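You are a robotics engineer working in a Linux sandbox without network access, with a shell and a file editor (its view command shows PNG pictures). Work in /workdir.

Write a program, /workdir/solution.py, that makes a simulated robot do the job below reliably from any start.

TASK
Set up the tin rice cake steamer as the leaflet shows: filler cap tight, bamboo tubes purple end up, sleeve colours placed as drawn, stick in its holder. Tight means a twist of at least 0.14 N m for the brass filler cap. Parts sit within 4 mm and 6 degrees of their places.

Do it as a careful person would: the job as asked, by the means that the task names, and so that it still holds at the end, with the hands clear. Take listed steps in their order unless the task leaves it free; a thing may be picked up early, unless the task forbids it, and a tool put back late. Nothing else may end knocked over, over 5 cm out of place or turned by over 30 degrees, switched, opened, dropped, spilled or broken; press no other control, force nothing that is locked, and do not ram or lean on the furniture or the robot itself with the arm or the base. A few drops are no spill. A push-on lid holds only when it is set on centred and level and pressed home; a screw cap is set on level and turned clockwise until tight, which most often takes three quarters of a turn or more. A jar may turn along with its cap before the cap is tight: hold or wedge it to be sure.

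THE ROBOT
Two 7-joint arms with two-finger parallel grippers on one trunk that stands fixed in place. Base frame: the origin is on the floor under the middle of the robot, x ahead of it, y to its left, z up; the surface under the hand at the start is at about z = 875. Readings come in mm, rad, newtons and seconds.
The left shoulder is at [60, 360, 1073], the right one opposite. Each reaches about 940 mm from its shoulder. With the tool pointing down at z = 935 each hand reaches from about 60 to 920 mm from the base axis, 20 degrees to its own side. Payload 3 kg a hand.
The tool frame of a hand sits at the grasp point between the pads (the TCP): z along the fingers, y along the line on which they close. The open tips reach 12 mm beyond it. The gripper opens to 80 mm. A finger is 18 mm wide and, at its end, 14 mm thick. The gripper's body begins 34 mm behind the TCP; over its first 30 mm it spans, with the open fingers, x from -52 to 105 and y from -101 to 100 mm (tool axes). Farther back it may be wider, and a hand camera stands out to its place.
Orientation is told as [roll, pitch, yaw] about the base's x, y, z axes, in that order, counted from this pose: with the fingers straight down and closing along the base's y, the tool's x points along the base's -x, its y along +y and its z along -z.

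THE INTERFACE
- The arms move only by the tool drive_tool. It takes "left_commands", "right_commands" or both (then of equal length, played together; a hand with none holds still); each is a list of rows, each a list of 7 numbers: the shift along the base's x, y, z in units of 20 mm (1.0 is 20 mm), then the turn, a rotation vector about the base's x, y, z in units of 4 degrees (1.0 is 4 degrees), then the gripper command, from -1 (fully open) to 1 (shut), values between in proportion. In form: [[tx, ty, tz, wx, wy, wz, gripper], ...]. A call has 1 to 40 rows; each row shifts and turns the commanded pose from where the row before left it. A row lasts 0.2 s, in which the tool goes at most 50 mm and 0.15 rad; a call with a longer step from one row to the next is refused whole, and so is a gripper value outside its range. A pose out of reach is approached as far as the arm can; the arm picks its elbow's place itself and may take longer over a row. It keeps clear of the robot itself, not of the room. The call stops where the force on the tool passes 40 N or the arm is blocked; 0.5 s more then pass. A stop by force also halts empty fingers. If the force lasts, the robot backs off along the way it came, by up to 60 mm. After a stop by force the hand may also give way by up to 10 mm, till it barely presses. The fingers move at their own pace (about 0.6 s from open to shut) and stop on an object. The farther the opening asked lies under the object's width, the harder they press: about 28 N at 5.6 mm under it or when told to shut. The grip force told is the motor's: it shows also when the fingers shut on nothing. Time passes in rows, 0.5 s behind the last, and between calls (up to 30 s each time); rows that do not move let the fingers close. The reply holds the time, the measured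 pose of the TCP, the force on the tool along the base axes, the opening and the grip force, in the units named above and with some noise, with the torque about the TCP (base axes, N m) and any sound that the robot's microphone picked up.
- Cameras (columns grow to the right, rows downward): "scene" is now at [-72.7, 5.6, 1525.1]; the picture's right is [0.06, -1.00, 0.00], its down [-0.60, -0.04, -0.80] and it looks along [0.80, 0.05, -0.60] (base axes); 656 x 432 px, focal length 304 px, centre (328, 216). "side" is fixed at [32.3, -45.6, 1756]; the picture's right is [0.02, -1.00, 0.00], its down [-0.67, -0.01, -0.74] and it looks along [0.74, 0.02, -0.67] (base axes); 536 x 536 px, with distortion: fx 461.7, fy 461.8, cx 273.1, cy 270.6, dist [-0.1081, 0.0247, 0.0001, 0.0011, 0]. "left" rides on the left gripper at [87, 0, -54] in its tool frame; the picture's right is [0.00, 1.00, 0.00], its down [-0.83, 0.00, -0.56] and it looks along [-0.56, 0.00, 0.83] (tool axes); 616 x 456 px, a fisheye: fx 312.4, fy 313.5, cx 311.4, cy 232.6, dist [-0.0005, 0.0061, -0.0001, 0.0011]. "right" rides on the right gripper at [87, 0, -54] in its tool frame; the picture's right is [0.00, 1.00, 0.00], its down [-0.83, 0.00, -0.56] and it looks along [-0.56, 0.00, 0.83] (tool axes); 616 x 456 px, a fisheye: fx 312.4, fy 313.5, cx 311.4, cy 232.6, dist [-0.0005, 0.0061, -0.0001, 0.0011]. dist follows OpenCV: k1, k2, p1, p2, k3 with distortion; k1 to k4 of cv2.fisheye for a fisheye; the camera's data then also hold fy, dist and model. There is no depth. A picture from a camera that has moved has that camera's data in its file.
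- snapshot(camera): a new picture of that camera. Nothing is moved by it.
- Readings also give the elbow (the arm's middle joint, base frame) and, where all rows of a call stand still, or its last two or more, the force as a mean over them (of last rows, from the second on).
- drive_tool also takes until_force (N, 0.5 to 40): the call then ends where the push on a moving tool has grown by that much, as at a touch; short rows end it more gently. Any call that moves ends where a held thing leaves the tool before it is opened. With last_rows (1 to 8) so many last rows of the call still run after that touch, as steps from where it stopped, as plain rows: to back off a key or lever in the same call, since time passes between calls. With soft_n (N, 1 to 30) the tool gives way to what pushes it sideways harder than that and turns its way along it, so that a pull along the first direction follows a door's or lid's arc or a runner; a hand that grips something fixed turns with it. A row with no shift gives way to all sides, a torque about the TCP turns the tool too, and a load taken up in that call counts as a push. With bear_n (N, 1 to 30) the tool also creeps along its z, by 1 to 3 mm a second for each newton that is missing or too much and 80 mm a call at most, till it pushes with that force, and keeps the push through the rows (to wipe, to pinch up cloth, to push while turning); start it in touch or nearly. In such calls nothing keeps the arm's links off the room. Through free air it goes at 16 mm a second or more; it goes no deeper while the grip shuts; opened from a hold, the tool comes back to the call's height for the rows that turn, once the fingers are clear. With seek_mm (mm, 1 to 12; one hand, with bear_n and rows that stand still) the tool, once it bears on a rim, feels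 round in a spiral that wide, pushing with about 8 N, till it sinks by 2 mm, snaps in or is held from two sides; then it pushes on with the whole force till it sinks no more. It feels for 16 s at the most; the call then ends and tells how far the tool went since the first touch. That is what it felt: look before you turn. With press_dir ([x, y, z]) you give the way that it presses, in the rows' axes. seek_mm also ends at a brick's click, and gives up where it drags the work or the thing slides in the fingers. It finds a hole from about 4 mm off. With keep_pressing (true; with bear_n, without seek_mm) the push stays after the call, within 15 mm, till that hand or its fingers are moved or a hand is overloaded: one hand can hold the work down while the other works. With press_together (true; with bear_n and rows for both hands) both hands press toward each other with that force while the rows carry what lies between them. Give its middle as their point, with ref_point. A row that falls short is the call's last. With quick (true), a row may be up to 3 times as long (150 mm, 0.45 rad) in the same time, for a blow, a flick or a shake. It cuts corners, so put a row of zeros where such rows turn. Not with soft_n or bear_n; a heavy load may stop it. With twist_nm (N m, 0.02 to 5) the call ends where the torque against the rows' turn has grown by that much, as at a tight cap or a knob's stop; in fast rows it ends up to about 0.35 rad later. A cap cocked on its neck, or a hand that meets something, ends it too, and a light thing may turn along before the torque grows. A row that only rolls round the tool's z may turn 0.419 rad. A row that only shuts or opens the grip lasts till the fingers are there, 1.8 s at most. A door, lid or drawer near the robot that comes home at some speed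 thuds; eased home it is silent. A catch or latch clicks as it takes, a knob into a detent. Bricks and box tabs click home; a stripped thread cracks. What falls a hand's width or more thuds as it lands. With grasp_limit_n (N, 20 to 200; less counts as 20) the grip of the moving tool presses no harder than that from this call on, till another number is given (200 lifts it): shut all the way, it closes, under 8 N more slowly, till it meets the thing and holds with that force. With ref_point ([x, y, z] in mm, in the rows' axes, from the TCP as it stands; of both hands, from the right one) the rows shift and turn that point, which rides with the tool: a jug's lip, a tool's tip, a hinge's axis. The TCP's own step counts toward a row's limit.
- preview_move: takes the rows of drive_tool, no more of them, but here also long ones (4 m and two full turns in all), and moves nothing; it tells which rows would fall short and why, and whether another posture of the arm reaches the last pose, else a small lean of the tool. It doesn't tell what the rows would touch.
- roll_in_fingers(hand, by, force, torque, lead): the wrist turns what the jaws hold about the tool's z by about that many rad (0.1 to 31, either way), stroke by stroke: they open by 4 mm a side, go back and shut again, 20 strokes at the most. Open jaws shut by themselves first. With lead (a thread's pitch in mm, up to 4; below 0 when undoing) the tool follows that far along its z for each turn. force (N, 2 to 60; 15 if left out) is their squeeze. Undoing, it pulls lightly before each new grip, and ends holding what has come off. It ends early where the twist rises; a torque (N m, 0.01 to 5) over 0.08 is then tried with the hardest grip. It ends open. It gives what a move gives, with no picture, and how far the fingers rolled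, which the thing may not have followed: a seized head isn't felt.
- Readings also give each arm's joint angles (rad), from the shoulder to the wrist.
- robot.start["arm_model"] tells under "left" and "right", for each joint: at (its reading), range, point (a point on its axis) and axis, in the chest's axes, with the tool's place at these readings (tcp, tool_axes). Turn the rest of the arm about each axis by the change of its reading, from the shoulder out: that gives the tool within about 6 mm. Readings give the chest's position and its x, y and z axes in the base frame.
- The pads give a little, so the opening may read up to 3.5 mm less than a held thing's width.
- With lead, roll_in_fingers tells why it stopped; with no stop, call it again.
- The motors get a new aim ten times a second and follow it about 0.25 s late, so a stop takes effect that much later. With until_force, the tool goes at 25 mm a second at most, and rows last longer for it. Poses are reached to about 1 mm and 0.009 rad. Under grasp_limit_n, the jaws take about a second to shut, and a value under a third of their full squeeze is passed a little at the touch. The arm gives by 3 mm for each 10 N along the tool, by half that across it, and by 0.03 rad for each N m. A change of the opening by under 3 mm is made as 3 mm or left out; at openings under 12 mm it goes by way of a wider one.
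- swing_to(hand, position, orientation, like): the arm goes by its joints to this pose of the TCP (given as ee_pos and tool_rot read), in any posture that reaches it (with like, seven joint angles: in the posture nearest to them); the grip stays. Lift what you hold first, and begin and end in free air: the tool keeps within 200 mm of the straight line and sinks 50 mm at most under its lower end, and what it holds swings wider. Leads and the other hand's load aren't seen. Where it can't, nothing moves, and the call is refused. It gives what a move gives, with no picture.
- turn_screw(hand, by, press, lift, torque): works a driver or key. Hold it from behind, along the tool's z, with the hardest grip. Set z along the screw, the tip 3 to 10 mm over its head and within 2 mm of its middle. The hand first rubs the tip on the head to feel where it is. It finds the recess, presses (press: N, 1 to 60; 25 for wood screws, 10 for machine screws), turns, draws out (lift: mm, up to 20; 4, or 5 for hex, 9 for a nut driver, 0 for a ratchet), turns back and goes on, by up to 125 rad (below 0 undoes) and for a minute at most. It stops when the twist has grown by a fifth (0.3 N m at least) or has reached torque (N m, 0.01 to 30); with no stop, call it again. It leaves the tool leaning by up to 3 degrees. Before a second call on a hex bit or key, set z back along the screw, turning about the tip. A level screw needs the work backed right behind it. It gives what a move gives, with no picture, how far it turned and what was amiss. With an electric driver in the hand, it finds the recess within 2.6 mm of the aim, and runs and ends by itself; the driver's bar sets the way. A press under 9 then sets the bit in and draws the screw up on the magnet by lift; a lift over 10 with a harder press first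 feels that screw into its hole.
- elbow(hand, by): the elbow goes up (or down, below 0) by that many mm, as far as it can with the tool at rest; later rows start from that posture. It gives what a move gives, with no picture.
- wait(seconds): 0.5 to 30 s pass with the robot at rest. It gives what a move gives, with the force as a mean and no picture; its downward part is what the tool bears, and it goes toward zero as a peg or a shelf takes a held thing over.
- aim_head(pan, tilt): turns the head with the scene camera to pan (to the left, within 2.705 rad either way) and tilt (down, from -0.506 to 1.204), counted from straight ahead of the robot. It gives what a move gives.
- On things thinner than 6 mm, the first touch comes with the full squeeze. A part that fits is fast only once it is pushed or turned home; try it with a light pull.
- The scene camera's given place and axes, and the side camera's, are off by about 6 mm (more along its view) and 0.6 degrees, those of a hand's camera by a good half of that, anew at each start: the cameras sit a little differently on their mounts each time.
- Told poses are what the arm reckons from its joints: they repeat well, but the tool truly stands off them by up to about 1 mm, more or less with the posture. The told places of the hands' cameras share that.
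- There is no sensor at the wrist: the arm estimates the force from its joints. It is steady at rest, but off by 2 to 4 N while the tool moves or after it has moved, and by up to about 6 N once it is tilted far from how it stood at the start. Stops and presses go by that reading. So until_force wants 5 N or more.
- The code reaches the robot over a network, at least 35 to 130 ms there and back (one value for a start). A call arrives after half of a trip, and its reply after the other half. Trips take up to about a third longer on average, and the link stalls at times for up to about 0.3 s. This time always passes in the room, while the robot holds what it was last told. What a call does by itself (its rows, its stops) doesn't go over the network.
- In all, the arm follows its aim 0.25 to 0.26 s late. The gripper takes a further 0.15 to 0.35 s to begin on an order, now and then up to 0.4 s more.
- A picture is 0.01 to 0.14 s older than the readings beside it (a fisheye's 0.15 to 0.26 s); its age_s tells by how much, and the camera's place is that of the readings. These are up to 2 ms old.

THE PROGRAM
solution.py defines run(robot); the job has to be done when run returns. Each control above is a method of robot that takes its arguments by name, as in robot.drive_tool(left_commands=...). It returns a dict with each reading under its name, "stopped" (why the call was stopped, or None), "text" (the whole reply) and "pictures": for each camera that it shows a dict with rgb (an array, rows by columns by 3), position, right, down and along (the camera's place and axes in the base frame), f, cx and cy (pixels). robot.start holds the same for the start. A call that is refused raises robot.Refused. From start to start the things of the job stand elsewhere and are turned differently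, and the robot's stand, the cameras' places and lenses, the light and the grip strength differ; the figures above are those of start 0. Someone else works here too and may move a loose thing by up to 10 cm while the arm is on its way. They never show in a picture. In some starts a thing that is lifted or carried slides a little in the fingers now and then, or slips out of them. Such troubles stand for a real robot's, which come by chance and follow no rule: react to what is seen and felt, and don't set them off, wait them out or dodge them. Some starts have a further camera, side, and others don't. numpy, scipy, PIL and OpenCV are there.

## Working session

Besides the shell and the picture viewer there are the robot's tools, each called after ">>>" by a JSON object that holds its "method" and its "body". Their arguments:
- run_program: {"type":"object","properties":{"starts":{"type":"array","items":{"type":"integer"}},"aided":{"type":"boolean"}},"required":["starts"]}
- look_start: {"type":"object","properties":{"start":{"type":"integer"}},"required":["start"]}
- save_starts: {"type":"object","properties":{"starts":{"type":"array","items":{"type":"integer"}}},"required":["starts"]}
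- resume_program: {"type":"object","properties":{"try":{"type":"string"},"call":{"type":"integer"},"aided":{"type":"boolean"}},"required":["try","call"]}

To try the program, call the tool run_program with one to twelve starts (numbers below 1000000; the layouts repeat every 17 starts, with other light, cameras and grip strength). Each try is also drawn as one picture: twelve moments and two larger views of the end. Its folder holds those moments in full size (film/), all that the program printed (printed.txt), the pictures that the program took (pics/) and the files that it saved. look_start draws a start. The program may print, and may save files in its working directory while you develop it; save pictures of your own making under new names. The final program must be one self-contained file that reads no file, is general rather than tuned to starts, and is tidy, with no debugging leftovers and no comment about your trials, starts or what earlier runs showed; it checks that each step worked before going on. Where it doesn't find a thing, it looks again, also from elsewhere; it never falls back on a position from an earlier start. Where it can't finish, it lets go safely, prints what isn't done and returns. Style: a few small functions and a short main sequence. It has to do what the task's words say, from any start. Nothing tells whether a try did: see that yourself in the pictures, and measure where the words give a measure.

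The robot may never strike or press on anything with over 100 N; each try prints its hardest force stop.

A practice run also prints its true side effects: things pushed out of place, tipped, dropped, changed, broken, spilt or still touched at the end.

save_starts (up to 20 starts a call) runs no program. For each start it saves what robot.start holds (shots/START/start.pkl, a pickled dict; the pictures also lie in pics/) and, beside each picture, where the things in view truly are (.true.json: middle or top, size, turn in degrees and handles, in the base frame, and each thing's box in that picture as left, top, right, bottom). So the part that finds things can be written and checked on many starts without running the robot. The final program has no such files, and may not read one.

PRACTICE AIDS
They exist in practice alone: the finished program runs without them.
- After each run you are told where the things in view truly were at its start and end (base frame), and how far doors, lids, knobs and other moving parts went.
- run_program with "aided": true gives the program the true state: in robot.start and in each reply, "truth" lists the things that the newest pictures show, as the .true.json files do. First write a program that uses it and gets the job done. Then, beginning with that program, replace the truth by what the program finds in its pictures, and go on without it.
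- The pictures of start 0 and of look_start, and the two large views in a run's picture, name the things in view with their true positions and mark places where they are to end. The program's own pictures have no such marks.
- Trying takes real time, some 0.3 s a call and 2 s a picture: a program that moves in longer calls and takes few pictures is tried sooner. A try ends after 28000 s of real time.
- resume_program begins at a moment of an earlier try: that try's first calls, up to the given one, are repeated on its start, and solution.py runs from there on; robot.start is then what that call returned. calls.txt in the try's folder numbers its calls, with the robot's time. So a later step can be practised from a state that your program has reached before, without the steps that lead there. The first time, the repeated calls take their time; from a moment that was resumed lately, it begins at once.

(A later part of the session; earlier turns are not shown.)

```bash
cd /workdir; cat runs/058_start204/out.txt | head -120
```

```text
STEP find the parts 0.0 cpu 0
   SEE rim #1 left r300 0.73 by discover [735.8 249.1 874.4] d tilt 0.5  1.5s
   SEE boiler #1 left r3 0.67 by discover [736.3 249.4 873.5] d[ 0.5  0.3 -0.9] tilt 0.4 ERR [ 1.  -2.3 -1.5] tt 0 dyaw -0.2 0.9s
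   SEE leaflet #1 left r300 0.76 by search [668.6 462.3 935.6] d tilt 59.8  5.0s
   SEE rim #3 right r300 0.78 by discover [740.   -6.9 879.7] d tilt 0.1  1.2s
   SEE lid #3 right r3 0.56 by discover [740.4  -6.6 879. ] d[ 0.4  0.3 -0.7] tilt 0.2 ERR [-2.7 -0.6 -2. ] tt 0 dyaw -0.4 1.2s
   SEE tube #3 right r300 0.63 by search [ 801.1 -211.5  879.7] d tilt 0.1 ERR [-4.  -0.4 -1.3] tt 0 2.0s
   SEE tube #3 right r300 0.60 by search [ 799.2 -155.4  880. ] d tilt 0.1 ERR [-3.8 -0.4 -1. ] tt 0 2.1s
   SEE tube #3 right r300 0.55 by search [ 802.6 -267.4  879.9] d tilt 0.2 ERR [-4.5 -0.2 -1.1] tt 0 2.1s
   SEE sleeve #3 right r300 0.67 by search [ 696.8 -194.   880.9] d tilt 0.1 ERR [-4.2 -0.1 -0.1] tt 0 2.2s
   SEE sleeve #3 right r300 0.76 by search [ 699.  -257.9  880.2] d tilt 0.0 ERR [-4.   0.1 -0.8] tt 0 2.1s
   SEE sleeve #3 right r300 0.66 by search [ 695.5 -130.3  880. ] d tilt 0.1 ERR [-3.4 -0.4 -1. ] tt 0 2.2s
   SEE cap #3 right r300 0.68 by search [ 703.6 -311.3  880.6] d tilt 0.1 ERR [-4.4  0.8 -0.4] tt 0 1.3s
   SEE stick #3 right r300 0.35 LOW by search [ 801.2 -312.2  879.5] d tilt 0.3 ERR [-5.   0.4 -2. ] tt 1 2.0s
   SEE stick #5 right r300 0.48 by search [ 802.5 -315.3  879.7] d tilt 0.2 ERR [-3.7 -2.2 -1.8] tt 1 1.9s
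   MOUNT right [-0.3  4.1 -0.7 -0.3  1.9  0.1] [743.3  -4.5 881. ] ERR [ 0.3  1.5 -0. ] tt 0 dyaw -0.4
   SHORT left travel [ 699.4  -25.7 1072.2] to [ 701.2  -25.9 1072.4] [27.1 10.1] F [-0.5 -0.8  0.6] w 80.0  [0.438, 0.616, 0.206, 1.213, -0.288, 1.248, 1.157]
   MOUNT left [-0.3  0.1 -1.5 -0.6  2.6 -0.6] [742.5  -6.9 881. ] ERR [-0.5 -0.9 -0. ] tt 0 dyaw -0.2
   SEE lid #5 right r10 0.59 by survey [744.5  -4.4 881.7] d[1.9 2.6 0.7] tilt 0.3 ERR [1.4 1.6 0.7] tt 0 dyaw 0.0 0.1s
   SEE lid #5 right r0 0.59 by survey [744.3  -4.7 882.1] d[1.8 2.2 1.1] tilt 0.3 ERR [1.2 1.2 1.1] tt 0 dyaw 0.0 0.1s
   SEE lid #5 right r10 0.59 by survey [744.5  -4.3 881.7] d[1.9 2.6 0.7] tilt 0.3 ERR [1.4 1.7 0.7] tt 0 dyaw -0.3 0.1s
   SEE lid #5 right r0 0.59 by survey [744.3  -4.7 882. ] d[1.8 2.2 1. ] tilt 0.3 ERR [1.2 1.3 1. ] tt 0 dyaw -0.3 0.1s
   SEE lid #5 right r10 0.59 by survey [744.4  -4.4 881.7] d[1.9 2.5 0.7] tilt 0.3 ERR [1.3 1.5 0.7] tt 0 dyaw 0.3 0.1s
   SEE lid #5 right r0 0.59 by survey [744.2  -4.8 882. ] d[1.7 2.1 1. ] tilt 0.3 ERR [1.1 1.1 1. ] tt 0 dyaw 0.4 0.1s
   SEE tube #5 right r10 0.62 by survey [ 805.4 -209.8  881.9] d[4.3 1.7 0.9] tilt 0.1 ERR [0.5 1.  0.9] tt 0 0.0s
   SEE tube #5 right r0 0.61 by survey [ 804.7 -210.3  882.1] d[3.5 1.2 1.1] tilt 0.3 ERR [-0.   0.7  1.1] tt 0 0.0s
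   SEE tube #5 right r10 0.51 by survey [ 804.3 -153.3  881.5] d[5.1 2.1 0.5] tilt 0.1 ERR [1.3 1.5 0.5] tt 0 0.0s
   SEE tube #5 right r0 0.50 by survey [ 803.1 -154.2  881.8] d[3.9 1.2 0.8] tilt 0.3 ERR [0.4 0.9 0.8] tt 0 0.0s
   SEE tube #5 right r10 0.64 by survey [ 807.1 -266.1  881.5] d[4.6 1.3 0.5] tilt 0.0 ERR [0.1 0.9 0.5] tt 0 0.0s
   SEE tube #5 right r0 0.63 by survey [ 806.4 -266.4  881.7] d[3.8 1.  0.7] tilt 0.2 ERR [-0.3  0.7  0.7] tt 0 0.0s
   SEE sleeve #5 right r10 0.61 by survey [ 701.1 -192.8  882. ] d[4.3 1.2 1. ] tilt 0.3 ERR [0.2 1.2 1. ] tt 0 0.0s
   SEE sleeve #5 right r0 0.61 by survey [ 700.9 -192.9  882.2] d[4.2 1.1 1.2] tilt 0.3 ERR [0.1 1.1 1.2] tt 0 0.0s
   SEE sleeve #5 right r10 0.77 by survey [ 703.  -257.1  881.9] d[4.  0.8 0.9] tilt 0.2 ERR [0.  1.  0.9] tt 0 0.0s
   SEE sleeve #5 right r0 0.77 by survey [ 702.9 -257.2  882. ] d[3.9 0.7 1. ] tilt 0.2 ERR [-0.1  0.9  1. ] tt 0 0.0s
   SEE sleeve #5 right r10 0.59 by survey [ 699.5 -128.8  881.9] d[3.9 1.5 0.9] tilt 0.1 ERR [0.5 1.1 0.9] tt 0 0.1s
   SEE sleeve #5 right r0 0.59 by survey [ 699.3 -129.   882.1] d[3.8 1.3 1.1] tilt 0.1 ERR [0.4 0.9 1.1] tt 0 0.0s
   SEE cap #5 right r10 0.68 by survey [ 708.2 -310.9  880.9] d[ 4.5  0.4 -0.1] tilt 0.1 ERR [ 0.1  1.1 -0.1] tt 0 0.0s
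   SEE cap #5 right r0 0.68 by survey [ 708.  -310.9  881. ] d[4.4 0.4 0. ] tilt 0.1 ERR [0.  1.1 0. ] tt 0 0.0s
   SEE stick #5 right r10 0.48 by survey [ 813.4 -315.7  880.6] d[10.9 -0.3 -0.4] tilt 3.2 ERR [ 3.  -0.5 -1. ] tt 1 0.0s
   SEE stick #5 right r0 0.10 LOW by survey [ 804.2 -317.6  880.7] d[ 1.7 -2.3 -0.3] tilt 4.2 ERR [-6.4 -0.2 -1.1] tt 1 0.0s
   SEE stick #5 right r10 0.47 by survey [ 805.  -315.7  880.7] d[ 2.4 -0.4 -0.3] tilt 1.5 ERR [-0.6 -0.5 -0.8] tt 1 0.0s
   SEE stick #5 right r0 0.47 by survey [ 804.4 -315.6  881. ] d[ 1.9 -0.3  0. ] tilt 1.4 ERR [-0.9 -0.5 -0.5] tt 1 0.0s
   SEE stick #5 right r10 0.38 by survey [ 798.2 -317.3  880.2] d[-4.4 -2.  -0.8] tilt 3.8 ERR [-3.  -1.1 -1.5] tt 1 0.0s
   SEE stick #5 right r0 0.39 by survey [ 799.2 -316.8  879.9] d[-3.4 -1.5 -1.1] tilt 3.6 ERR [-2.2 -0.8 -1.8] tt 1 0.0s
   SEE stick #5 right r10 0.54 by survey [ 812.1 -311.6  881.7] d[9.6 3.7 0.7] tilt 2.9 ERR [1.8 0.8 0.1] tt 1 0.0s
   SEE stick #5 right r0 0.53 by survey [ 810.5 -312.1  882. ] d[8.  3.3 1. ] tilt 2.5 ERR [0.7 0.5 0.5] tt 1 0.0s
   SEE stick #5 right r10 0.49 by survey [ 806.  -312.6  880.7] d[ 3.5  2.7 -0.3] tilt 0.1 ERR [-0.1  0.4 -0.8] tt 1 0.0s
   SEE stick #5 right r0 0.49 by survey [ 805.7 -312.7  880.9] d[ 3.2  2.6 -0.1] tilt 0.0 ERR [-0.3  0.3 -0.6] tt 1 0.0s
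   SEE stick #5 right r10 0.39 by survey [ 798.6 -312.9  880.5] d[-3.9  2.4 -0.5] tilt 2.9 ERR [-2.9  0.3 -1.1] tt 1 0.0s
   SEE stick #5 right r0 0.40 by survey [ 799.9 -313.   880.1] d[-2.6  2.4 -0.9] tilt 2.6 ERR [-2.1  0.3 -1.4] tt 1 0.0s
   SEE stick #5 right r10 0.52 by survey [ 814.  -308.6  881.6] d[11.5  6.8  0.6] tilt 3.7 ERR [ 3.   1.8 -0.1] tt 1 0.1s
   SEE stick #5 right r0 0.01 LOW by survey [ 801.7 -313.1  881.7] d[-0.8  2.2  0.7] tilt 4.4 ERR [-8.7 -5.1 -0.1] tt 1 0.0s
   SEE stick #5 right r10 0.44 by survey [ 806.1 -309.   881. ] d[3.5 6.3 0. ] tilt 1.7 ERR [-0.2  1.5 -0.5] tt 1 0.1s
   SEE stick #5 right r0 0.00 LOW by survey [ 803.3 -317.5  881.2] d[ 0.7 -2.1  0.2] tilt 3.0 ERR [-2.7 -9.  -0.5] tt 1 0.0s
   SEE stick #5 right r10 0.31 LOW by survey [ 798.4 -308.4  880.9] d[-4.1  6.9 -0.1] tilt 3.5 ERR [-3.1  1.7 -0.8] tt 1 0.0s
   SEE stick #5 right r0 0.00 LOW by survey [ 802.  -315.5  880.3] d[-0.5 -0.2 -0.7] tilt 4.0 ERR [ 0.2 -6.9 -1.4] tt 1 0.0s
STEP read the leaflet 88.3 cpu 32
   SEE leaflet #15 left r20 0.85 by read_leaflet [666.5 463.4 936.8] d[-2.   1.1  1.2] tilt 59.9  0.0s
   SEE leaflet #15 left r0 0.85 by read_leaflet [666.5 463.4 936.8] d[-2.1  1.1  1.3] tilt 59.9  0.0s
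   COLOURS [('yellow sleeve', 'left tube'), ('blue sleeve', 'right tube'), ('red sleeve', 'front tube')]
STEP put on the lid 96.7 cpu 33
   SHORT left travel [ 733.5  262.1 1169.3] to [ 731.8  261.9 1170.2] [-70.3   0.1] F [ 0.3 -0.4  0.6] w 80.0  [-0.159, 0.44, 0.414, 1.248, -0.173, 1.487, -0.991]
   SEE boiler #16 left r14 0.75 by measure_boiler [735.1 251.1 875.1] d[-1.2  1.7  0.1] tilt 0.0 ERR [ 0.1 -0.9  0.1] tt 0 dyaw -0.1 0.1s
   SEE boiler #16 left r0 0.75 by measure_boiler [735.1 251.1 875.1] d[-1.2  1.7  0.1] tilt 0.0 ERR [ 0.1 -0.9  0.1] tt 0 dyaw -0.1 0.1s
   SEE boiler #16 left r14 0.75 by measure_boiler [735.1 251.2 875.1] d[-1.2  1.7  0.1] tilt 0.0 ERR [ 0.1 -0.8  0.1] tt 0 dyaw -0.2 0.1s
   SEE boiler #16 left r0 0.75 by measure_boiler [735.1 251.1 875.1] d[-1.2  1.7  0.1] tilt 0.0 ERR [ 0.1 -0.9  0.1] tt 0 dyaw -0.2 0.1s
   SEE boiler #16 left r14 0.75 by measure_boiler [735.1 251.1 875.1] d[-1.2  1.7  0.1] tilt 0.0 ERR [ 0.1 -0.9  0.1] tt 0 dyaw 0.1 0.1s
   SEE boiler #16 left r0 0.75 by measure_boiler [735.1 251.1 875.1] d[-1.2  1.7  0.1] tilt 0.0 ERR [ 0.1 -0.9  0.1] tt 0 dyaw -0.0 0.1s
   SEE lid #18 right r8 0.63 by refresh [743.8  -4.9 882.1] d[-0.5 -0.1  0. ] tilt 0.3 ERR [0.7 1.1 1.1] tt 0 dyaw -0.3 0.0s
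   SEE lid #18 right r0 0.63 by refresh [743.8  -4.9 882.1] d[-0.5 -0.1  0. ] tilt 0.3 ERR [0.7 1.1 1.1] tt 0 dyaw -0.3 0.0s
   SEE lid #18 right r8 0.63 by refresh [743.8  -4.9 882.1] d[-0.4 -0.1  0. ] tilt 0.3 ERR [0.8 1.1 1.1] tt 0 dyaw -0.4 0.0s
   SEE lid #18 right r0 0.63 by refresh [743.8  -4.9 882.1] d[-0.4 -0.1  0. ] tilt 0.3 ERR [0.8 1.1 1.1] tt 0 dyaw -0.4 0.0s
   SEE lid #18 right r8 0.63 by refresh [743.8  -4.9 882.1] d[-0.5 -0.1  0. ] tilt 0.3 ERR [0.7 1.1 1.1] tt 0 dyaw -0.1 0.0s
   SEE lid #18 right r0 0.63 by refresh [743.8  -4.9 882.1] d[-0.5 -0.1  0. ] tilt 0.3 ERR [0.7 1.1 1.1] tt 0 dyaw -0.1 0.0s
   SEE tube #18 right r8 0.81 by refresh [ 803.5 -153.7  881.5] d[-0.8 -0.4 -0. ] tilt 0.1 ERR [0.5 1.2 0.5] tt 0 0.0s
   SEE tube #18 right r0 0.81 by refresh [ 803.5 -153.7  881.5] d[-0.8 -0.4 -0. ] tilt 0.1 ERR [0.5 1.2 0.5] tt 0 0.0s
   SEE tube #18 right r8 0.83 by refresh [ 804.2 -209.7  881.9] d[-1.2  0.1 -0. ] tilt 0.1 ERR [-0.7  1.2  0.9] tt 0 0.0s
   SEE tube #18 right r0 0.83 by refresh [ 804.2 -209.7  881.9] d[-1.2  0.1 -0. ] tilt 0.1 ERR [-0.7  1.2  0.9] tt 0 0.0s
   SEE tube #18 right r8 0.80 by refresh [ 806.7 -266.   881.5] d[-0.4  0.2 -0. ] tilt 0.0 ERR [-0.3  1.1  0.5] tt 0 0.0s
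   SEE tube #18 right r0 0.80 by refresh [ 806.7 -266.   881.5] d[-0.4  0.2 -0. ] tilt 0.0 ERR [-0.3  1.1  0.5] tt 0 0.0s
   SEE sleeve #18 right r8 0.70 by refresh [ 701.  -192.7  882. ] d[-0.   0.1  0. ] tilt 0.3 ERR [0.2 1.3 1. ] tt 0 0.0s
   SEE sleeve #18 right r0 0.70 by refresh [ 701.  -192.7  882. ] d[-0.   0.1  0. ] tilt 0.3 ERR [0.2 1.3 1. ] tt 0 0.0s
   SEE sleeve #18 right r8 0.79 by refresh [ 703.  -256.8  882. ] d[0.1 0.4 0. ] tilt 0.2 ERR [0.  1.3 1. ] tt 0 0.0s
   SEE sleeve #18 right r0 0.79 by refresh [ 703.  -256.8  882. ] d[0.1 0.4 0. ] tilt 0.2 ERR [0.  1.3 1. ] tt 0 0.0s
   SEE sleeve #18 right r8 0.69 by refresh [ 699.3 -129.   882.1] d[-0.1  0.   0. ] tilt 0.1 ERR [0.3 1.  1.1] tt 0 0.0s
   SEE sleeve #18 right r0 0.69 by refresh [ 699.3 -129.   882.1] d[-0.1  0.   0. ] tilt 0.1 ERR [0.3 1.  1.1] tt 0 0.0s
   SEE cap #18 right r8 0.73 by refresh [ 708.  -310.6  881. ] d[0.  0.3 0. ] tilt 0.1 ERR [0.  1.4 0. ] tt 0 0.0s
   SEE cap #18 right r0 0.73 by refresh [ 708.  -310.6  881. ] d[0.  0.3 0. ] tilt 0.1 ERR [0.  1.4 0. ] tt 0 0.0s
   SEE stick #18 right r8 0.69 by refresh [ 814.  -320.   880.7] d[ 8.  -7.4 -0. ] tilt 4.3 ERR [ 3.3 -2.5 -1. ] tt 1 0.0s
   SEE stick #18 right r0 0.19 LOW by refresh [ 803.1 -312.8  880.7] d[-2.9 -0.2 -0. ] tilt 4.3 ERR [-7.6  4.8 -1. ] tt 1 0.0s
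   SEE stick #18 right r8 0.59 by refresh [ 805.4 -320.5  880.7] d[-0.6 -7.8 -0. ] tilt 3.0 ERR [-0.7 -2.9 -0.9] tt 1 0.0s
   SEE stick #18 right r0 0.46 by refresh [ 806.5 -317.8  880.7] d[ 0.5 -5.2  0. ] tilt 3.0 ERR [ 0.4 -0.2 -0.9] tt 1 0.0s
   SEE stick #18 right r8 0.10 LOW by refresh [ 796.1 -320.7  880.7] d[-10.   -8.1  -0. ] tilt 4.2 ERR [-5.5 -3.2 -1. ] tt 1 0.0s
   SEE stick #18 right r0 0.00 LOW by refresh [ 802.1 -309.6  880.7] d[-3.9  3.  -0. ] tilt 4.2 ERR [ 0.5  8.  -1. ] tt 1 0.0s
   SEE stick #18 right r8 0.65 by refresh [ 813.4 -312.5  880.7] d[ 7.3  0.1 -0. ] tilt 3.1 ERR [ 2.7  0.5 -0.9] tt 1 0.0s
   SEE stick #18 right r0 0.65 by refresh [ 813.  -312.4  880.8] d[7.  0.2 0. ] tilt 3.1 ERR [ 2.3  0.6 -0.9] tt 1 0.0s
   SEE stick #18 right r8 0.60 by refresh [ 805.1 -311.7  880.7] d[-1.   0.9 -0. ] tilt 0.1 ERR [-1.1  1.2 -0.8] tt 1 0.0s
   SEE stick #18 right r0 0.60 by refresh [ 805.1 -311.7  880.7] d[-1.   0.9 -0. ] tilt 0.1 ERR [-1.1  1.2 -0.8] tt 1 0.0s
   SEE stick #18 right r8 0.52 by refresh [ 797.8 -311.8  880.7] d[-8.2  0.8 -0. ] tilt 2.9 ERR [-3.8  1.1 -0.9] tt 1 0.0s
   SEE stick #18 right r0 0.19 LOW by refresh [ 806.5 -315.   880.7] d[ 0.5 -2.4  0. ] tilt 2.9 ERR [ 4.9 -2.  -0.9] tt 1 0.0s
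   SEE stick #18 right r8 0.51 by refresh [ 813.5 -304.2  880.7] d[ 7.5  8.4 -0. ] tilt 4.3 ERR [ 2.8  4.2 -1. ] tt 1 0.0s
   SEE stick #18 right r0 0.00 LOW by refresh [ 805.4 -311.7  880.7] d[-0.6  0.9 -0. ] tilt 4.3 ERR [-5.3 -3.3 -1. ] tt 1 0.0s
   SEE stick #18 right r8 0.51 by refresh [ 804.4 -304.4  880.7] d[-1.7  8.2 -0. ] tilt 3.0 ERR [-1.7  4.  -0.9] tt 1 0.0s
   SEE stick #18 right r0 0.01 LOW by refresh [ 807.4 -315.8  880.7] d[ 1.4 -3.2  0. ] tilt 3.0 ERR [ 1.3 -7.4 -0.9] tt 1 0.0s
   SEE stick #18 right r8 0.50 by refresh [ 795.9 -303.7  880.7] d[-10.1   8.9  -0. ] tilt 4.2 ERR [-5.6  4.7 -1. ] tt 1 0.0s
   SEE stick #18 right r0 0.18 LOW by refresh [ 805.8 -309.3  880.7] d[-0.2  3.3 -0. ] tilt 4.2 ERR [ 4.3 -0.9 -1. ] tt 1 0.0s
   CHOOSE left [704.3 -34.9 907.9] [-53.  10.] room 19.5 stretch 641
   SEE lid #19 left r14 0.76 by pick [742.5  -6.7 881.1] d[-1.8 -2.  -1. ] tilt 0.1 ERR [-0.6 -0.7  0.1] tt 0 dyaw -0.3 0.1s
   SEE lid #19 left r0 0.76 by pick [742.5  -6.7 881.1] d[-1.8 -2.  -1. ] tilt 0.1 ERR [-0.6 -0.7  0.1] tt 0 dyaw -0.2 0.0s
   SEE lid #19 left r14 0.48 by pick [742.5  -6.7 881.2] d[-1.8 -1.9 -0.8] tilt 0.1 ERR [-0.5 -0.7  0.2] tt 0 dyaw -3.7 0.0s
   SEE lid #19 left r0 0.41 LOW by pick [742.7  -6.5 881.1] d[-1.6 -1.7 -0.9] tilt 0.2 ERR [-0.3 -0.4  0.1] tt 0 dyaw -5.5 0.0s
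   SEE lid #19 left r14 0.44 by pick [742.5  -6.7 881.1] d[-1.8 -2.  -1. ] tilt 0.2 ERR [-0.5 -0.7  0.1] tt 0 dyaw 4.0 0.0s
   SEE lid #19 left r0 0.49 by pick [742.5  -6.6 881.5] d[-1.7 -1.8 -0.6] tilt 0.3 ERR [-0.4 -0.5  0.5] tt 0 dyaw 2.9 0.0s
   LOAD lid #20 left 0.56 tcp in thing [ -0.3 -50.1  25.9] tilt 0.1 w 38.9 ERR [-0.3 -0.9  0.1] tt 0 dyaw -0.3
   CHOOSE left [685.3 255.9 999.1] [-95.2   9.9] room 30.2 stretch 569
   LOAD lid #21 left 0.57 tcp in thing [  0.7 -51.3  25.2] tilt 0.2 w 38.9 ERR [ 0.5 -0.1  0.9] tt 0 dyaw -0.2
   SEE boiler #21 left r8 0.02 LOW by take_aim [727.2 254.9 875.1] d[-7.9  3.7 -0. ] tilt 0.0 ERR [-55.8 -45.1   0.1] tt 0 dyaw 0.6 0.0s
   SEE boiler #21 left r0 -0.00 LOW by take_aim [735.2 252.2 875.1] d[0.1 1.1 0. ] tilt 0.0 ERR [-47.8 -47.8   0.1] tt 0 dyaw -2.2 0.0s
   SEE boiler #21 left r8 0.03 LOW by take_aim [726.7 257.2 875.1] d[-8.5  6.1  0. ] tilt 0.0 ERR [-56.3 -42.8   0.1] tt 0 dyaw -5.5 0.0s
   SEE boiler #21 left r0 0.00 LOW by take_aim [735.6 250.4 875.1] d[ 0.4 -0.8 -0. ] tilt 0.0 ERR [-47.4 -49.6   0.1] tt 0 dyaw -5.1 0.0s
```

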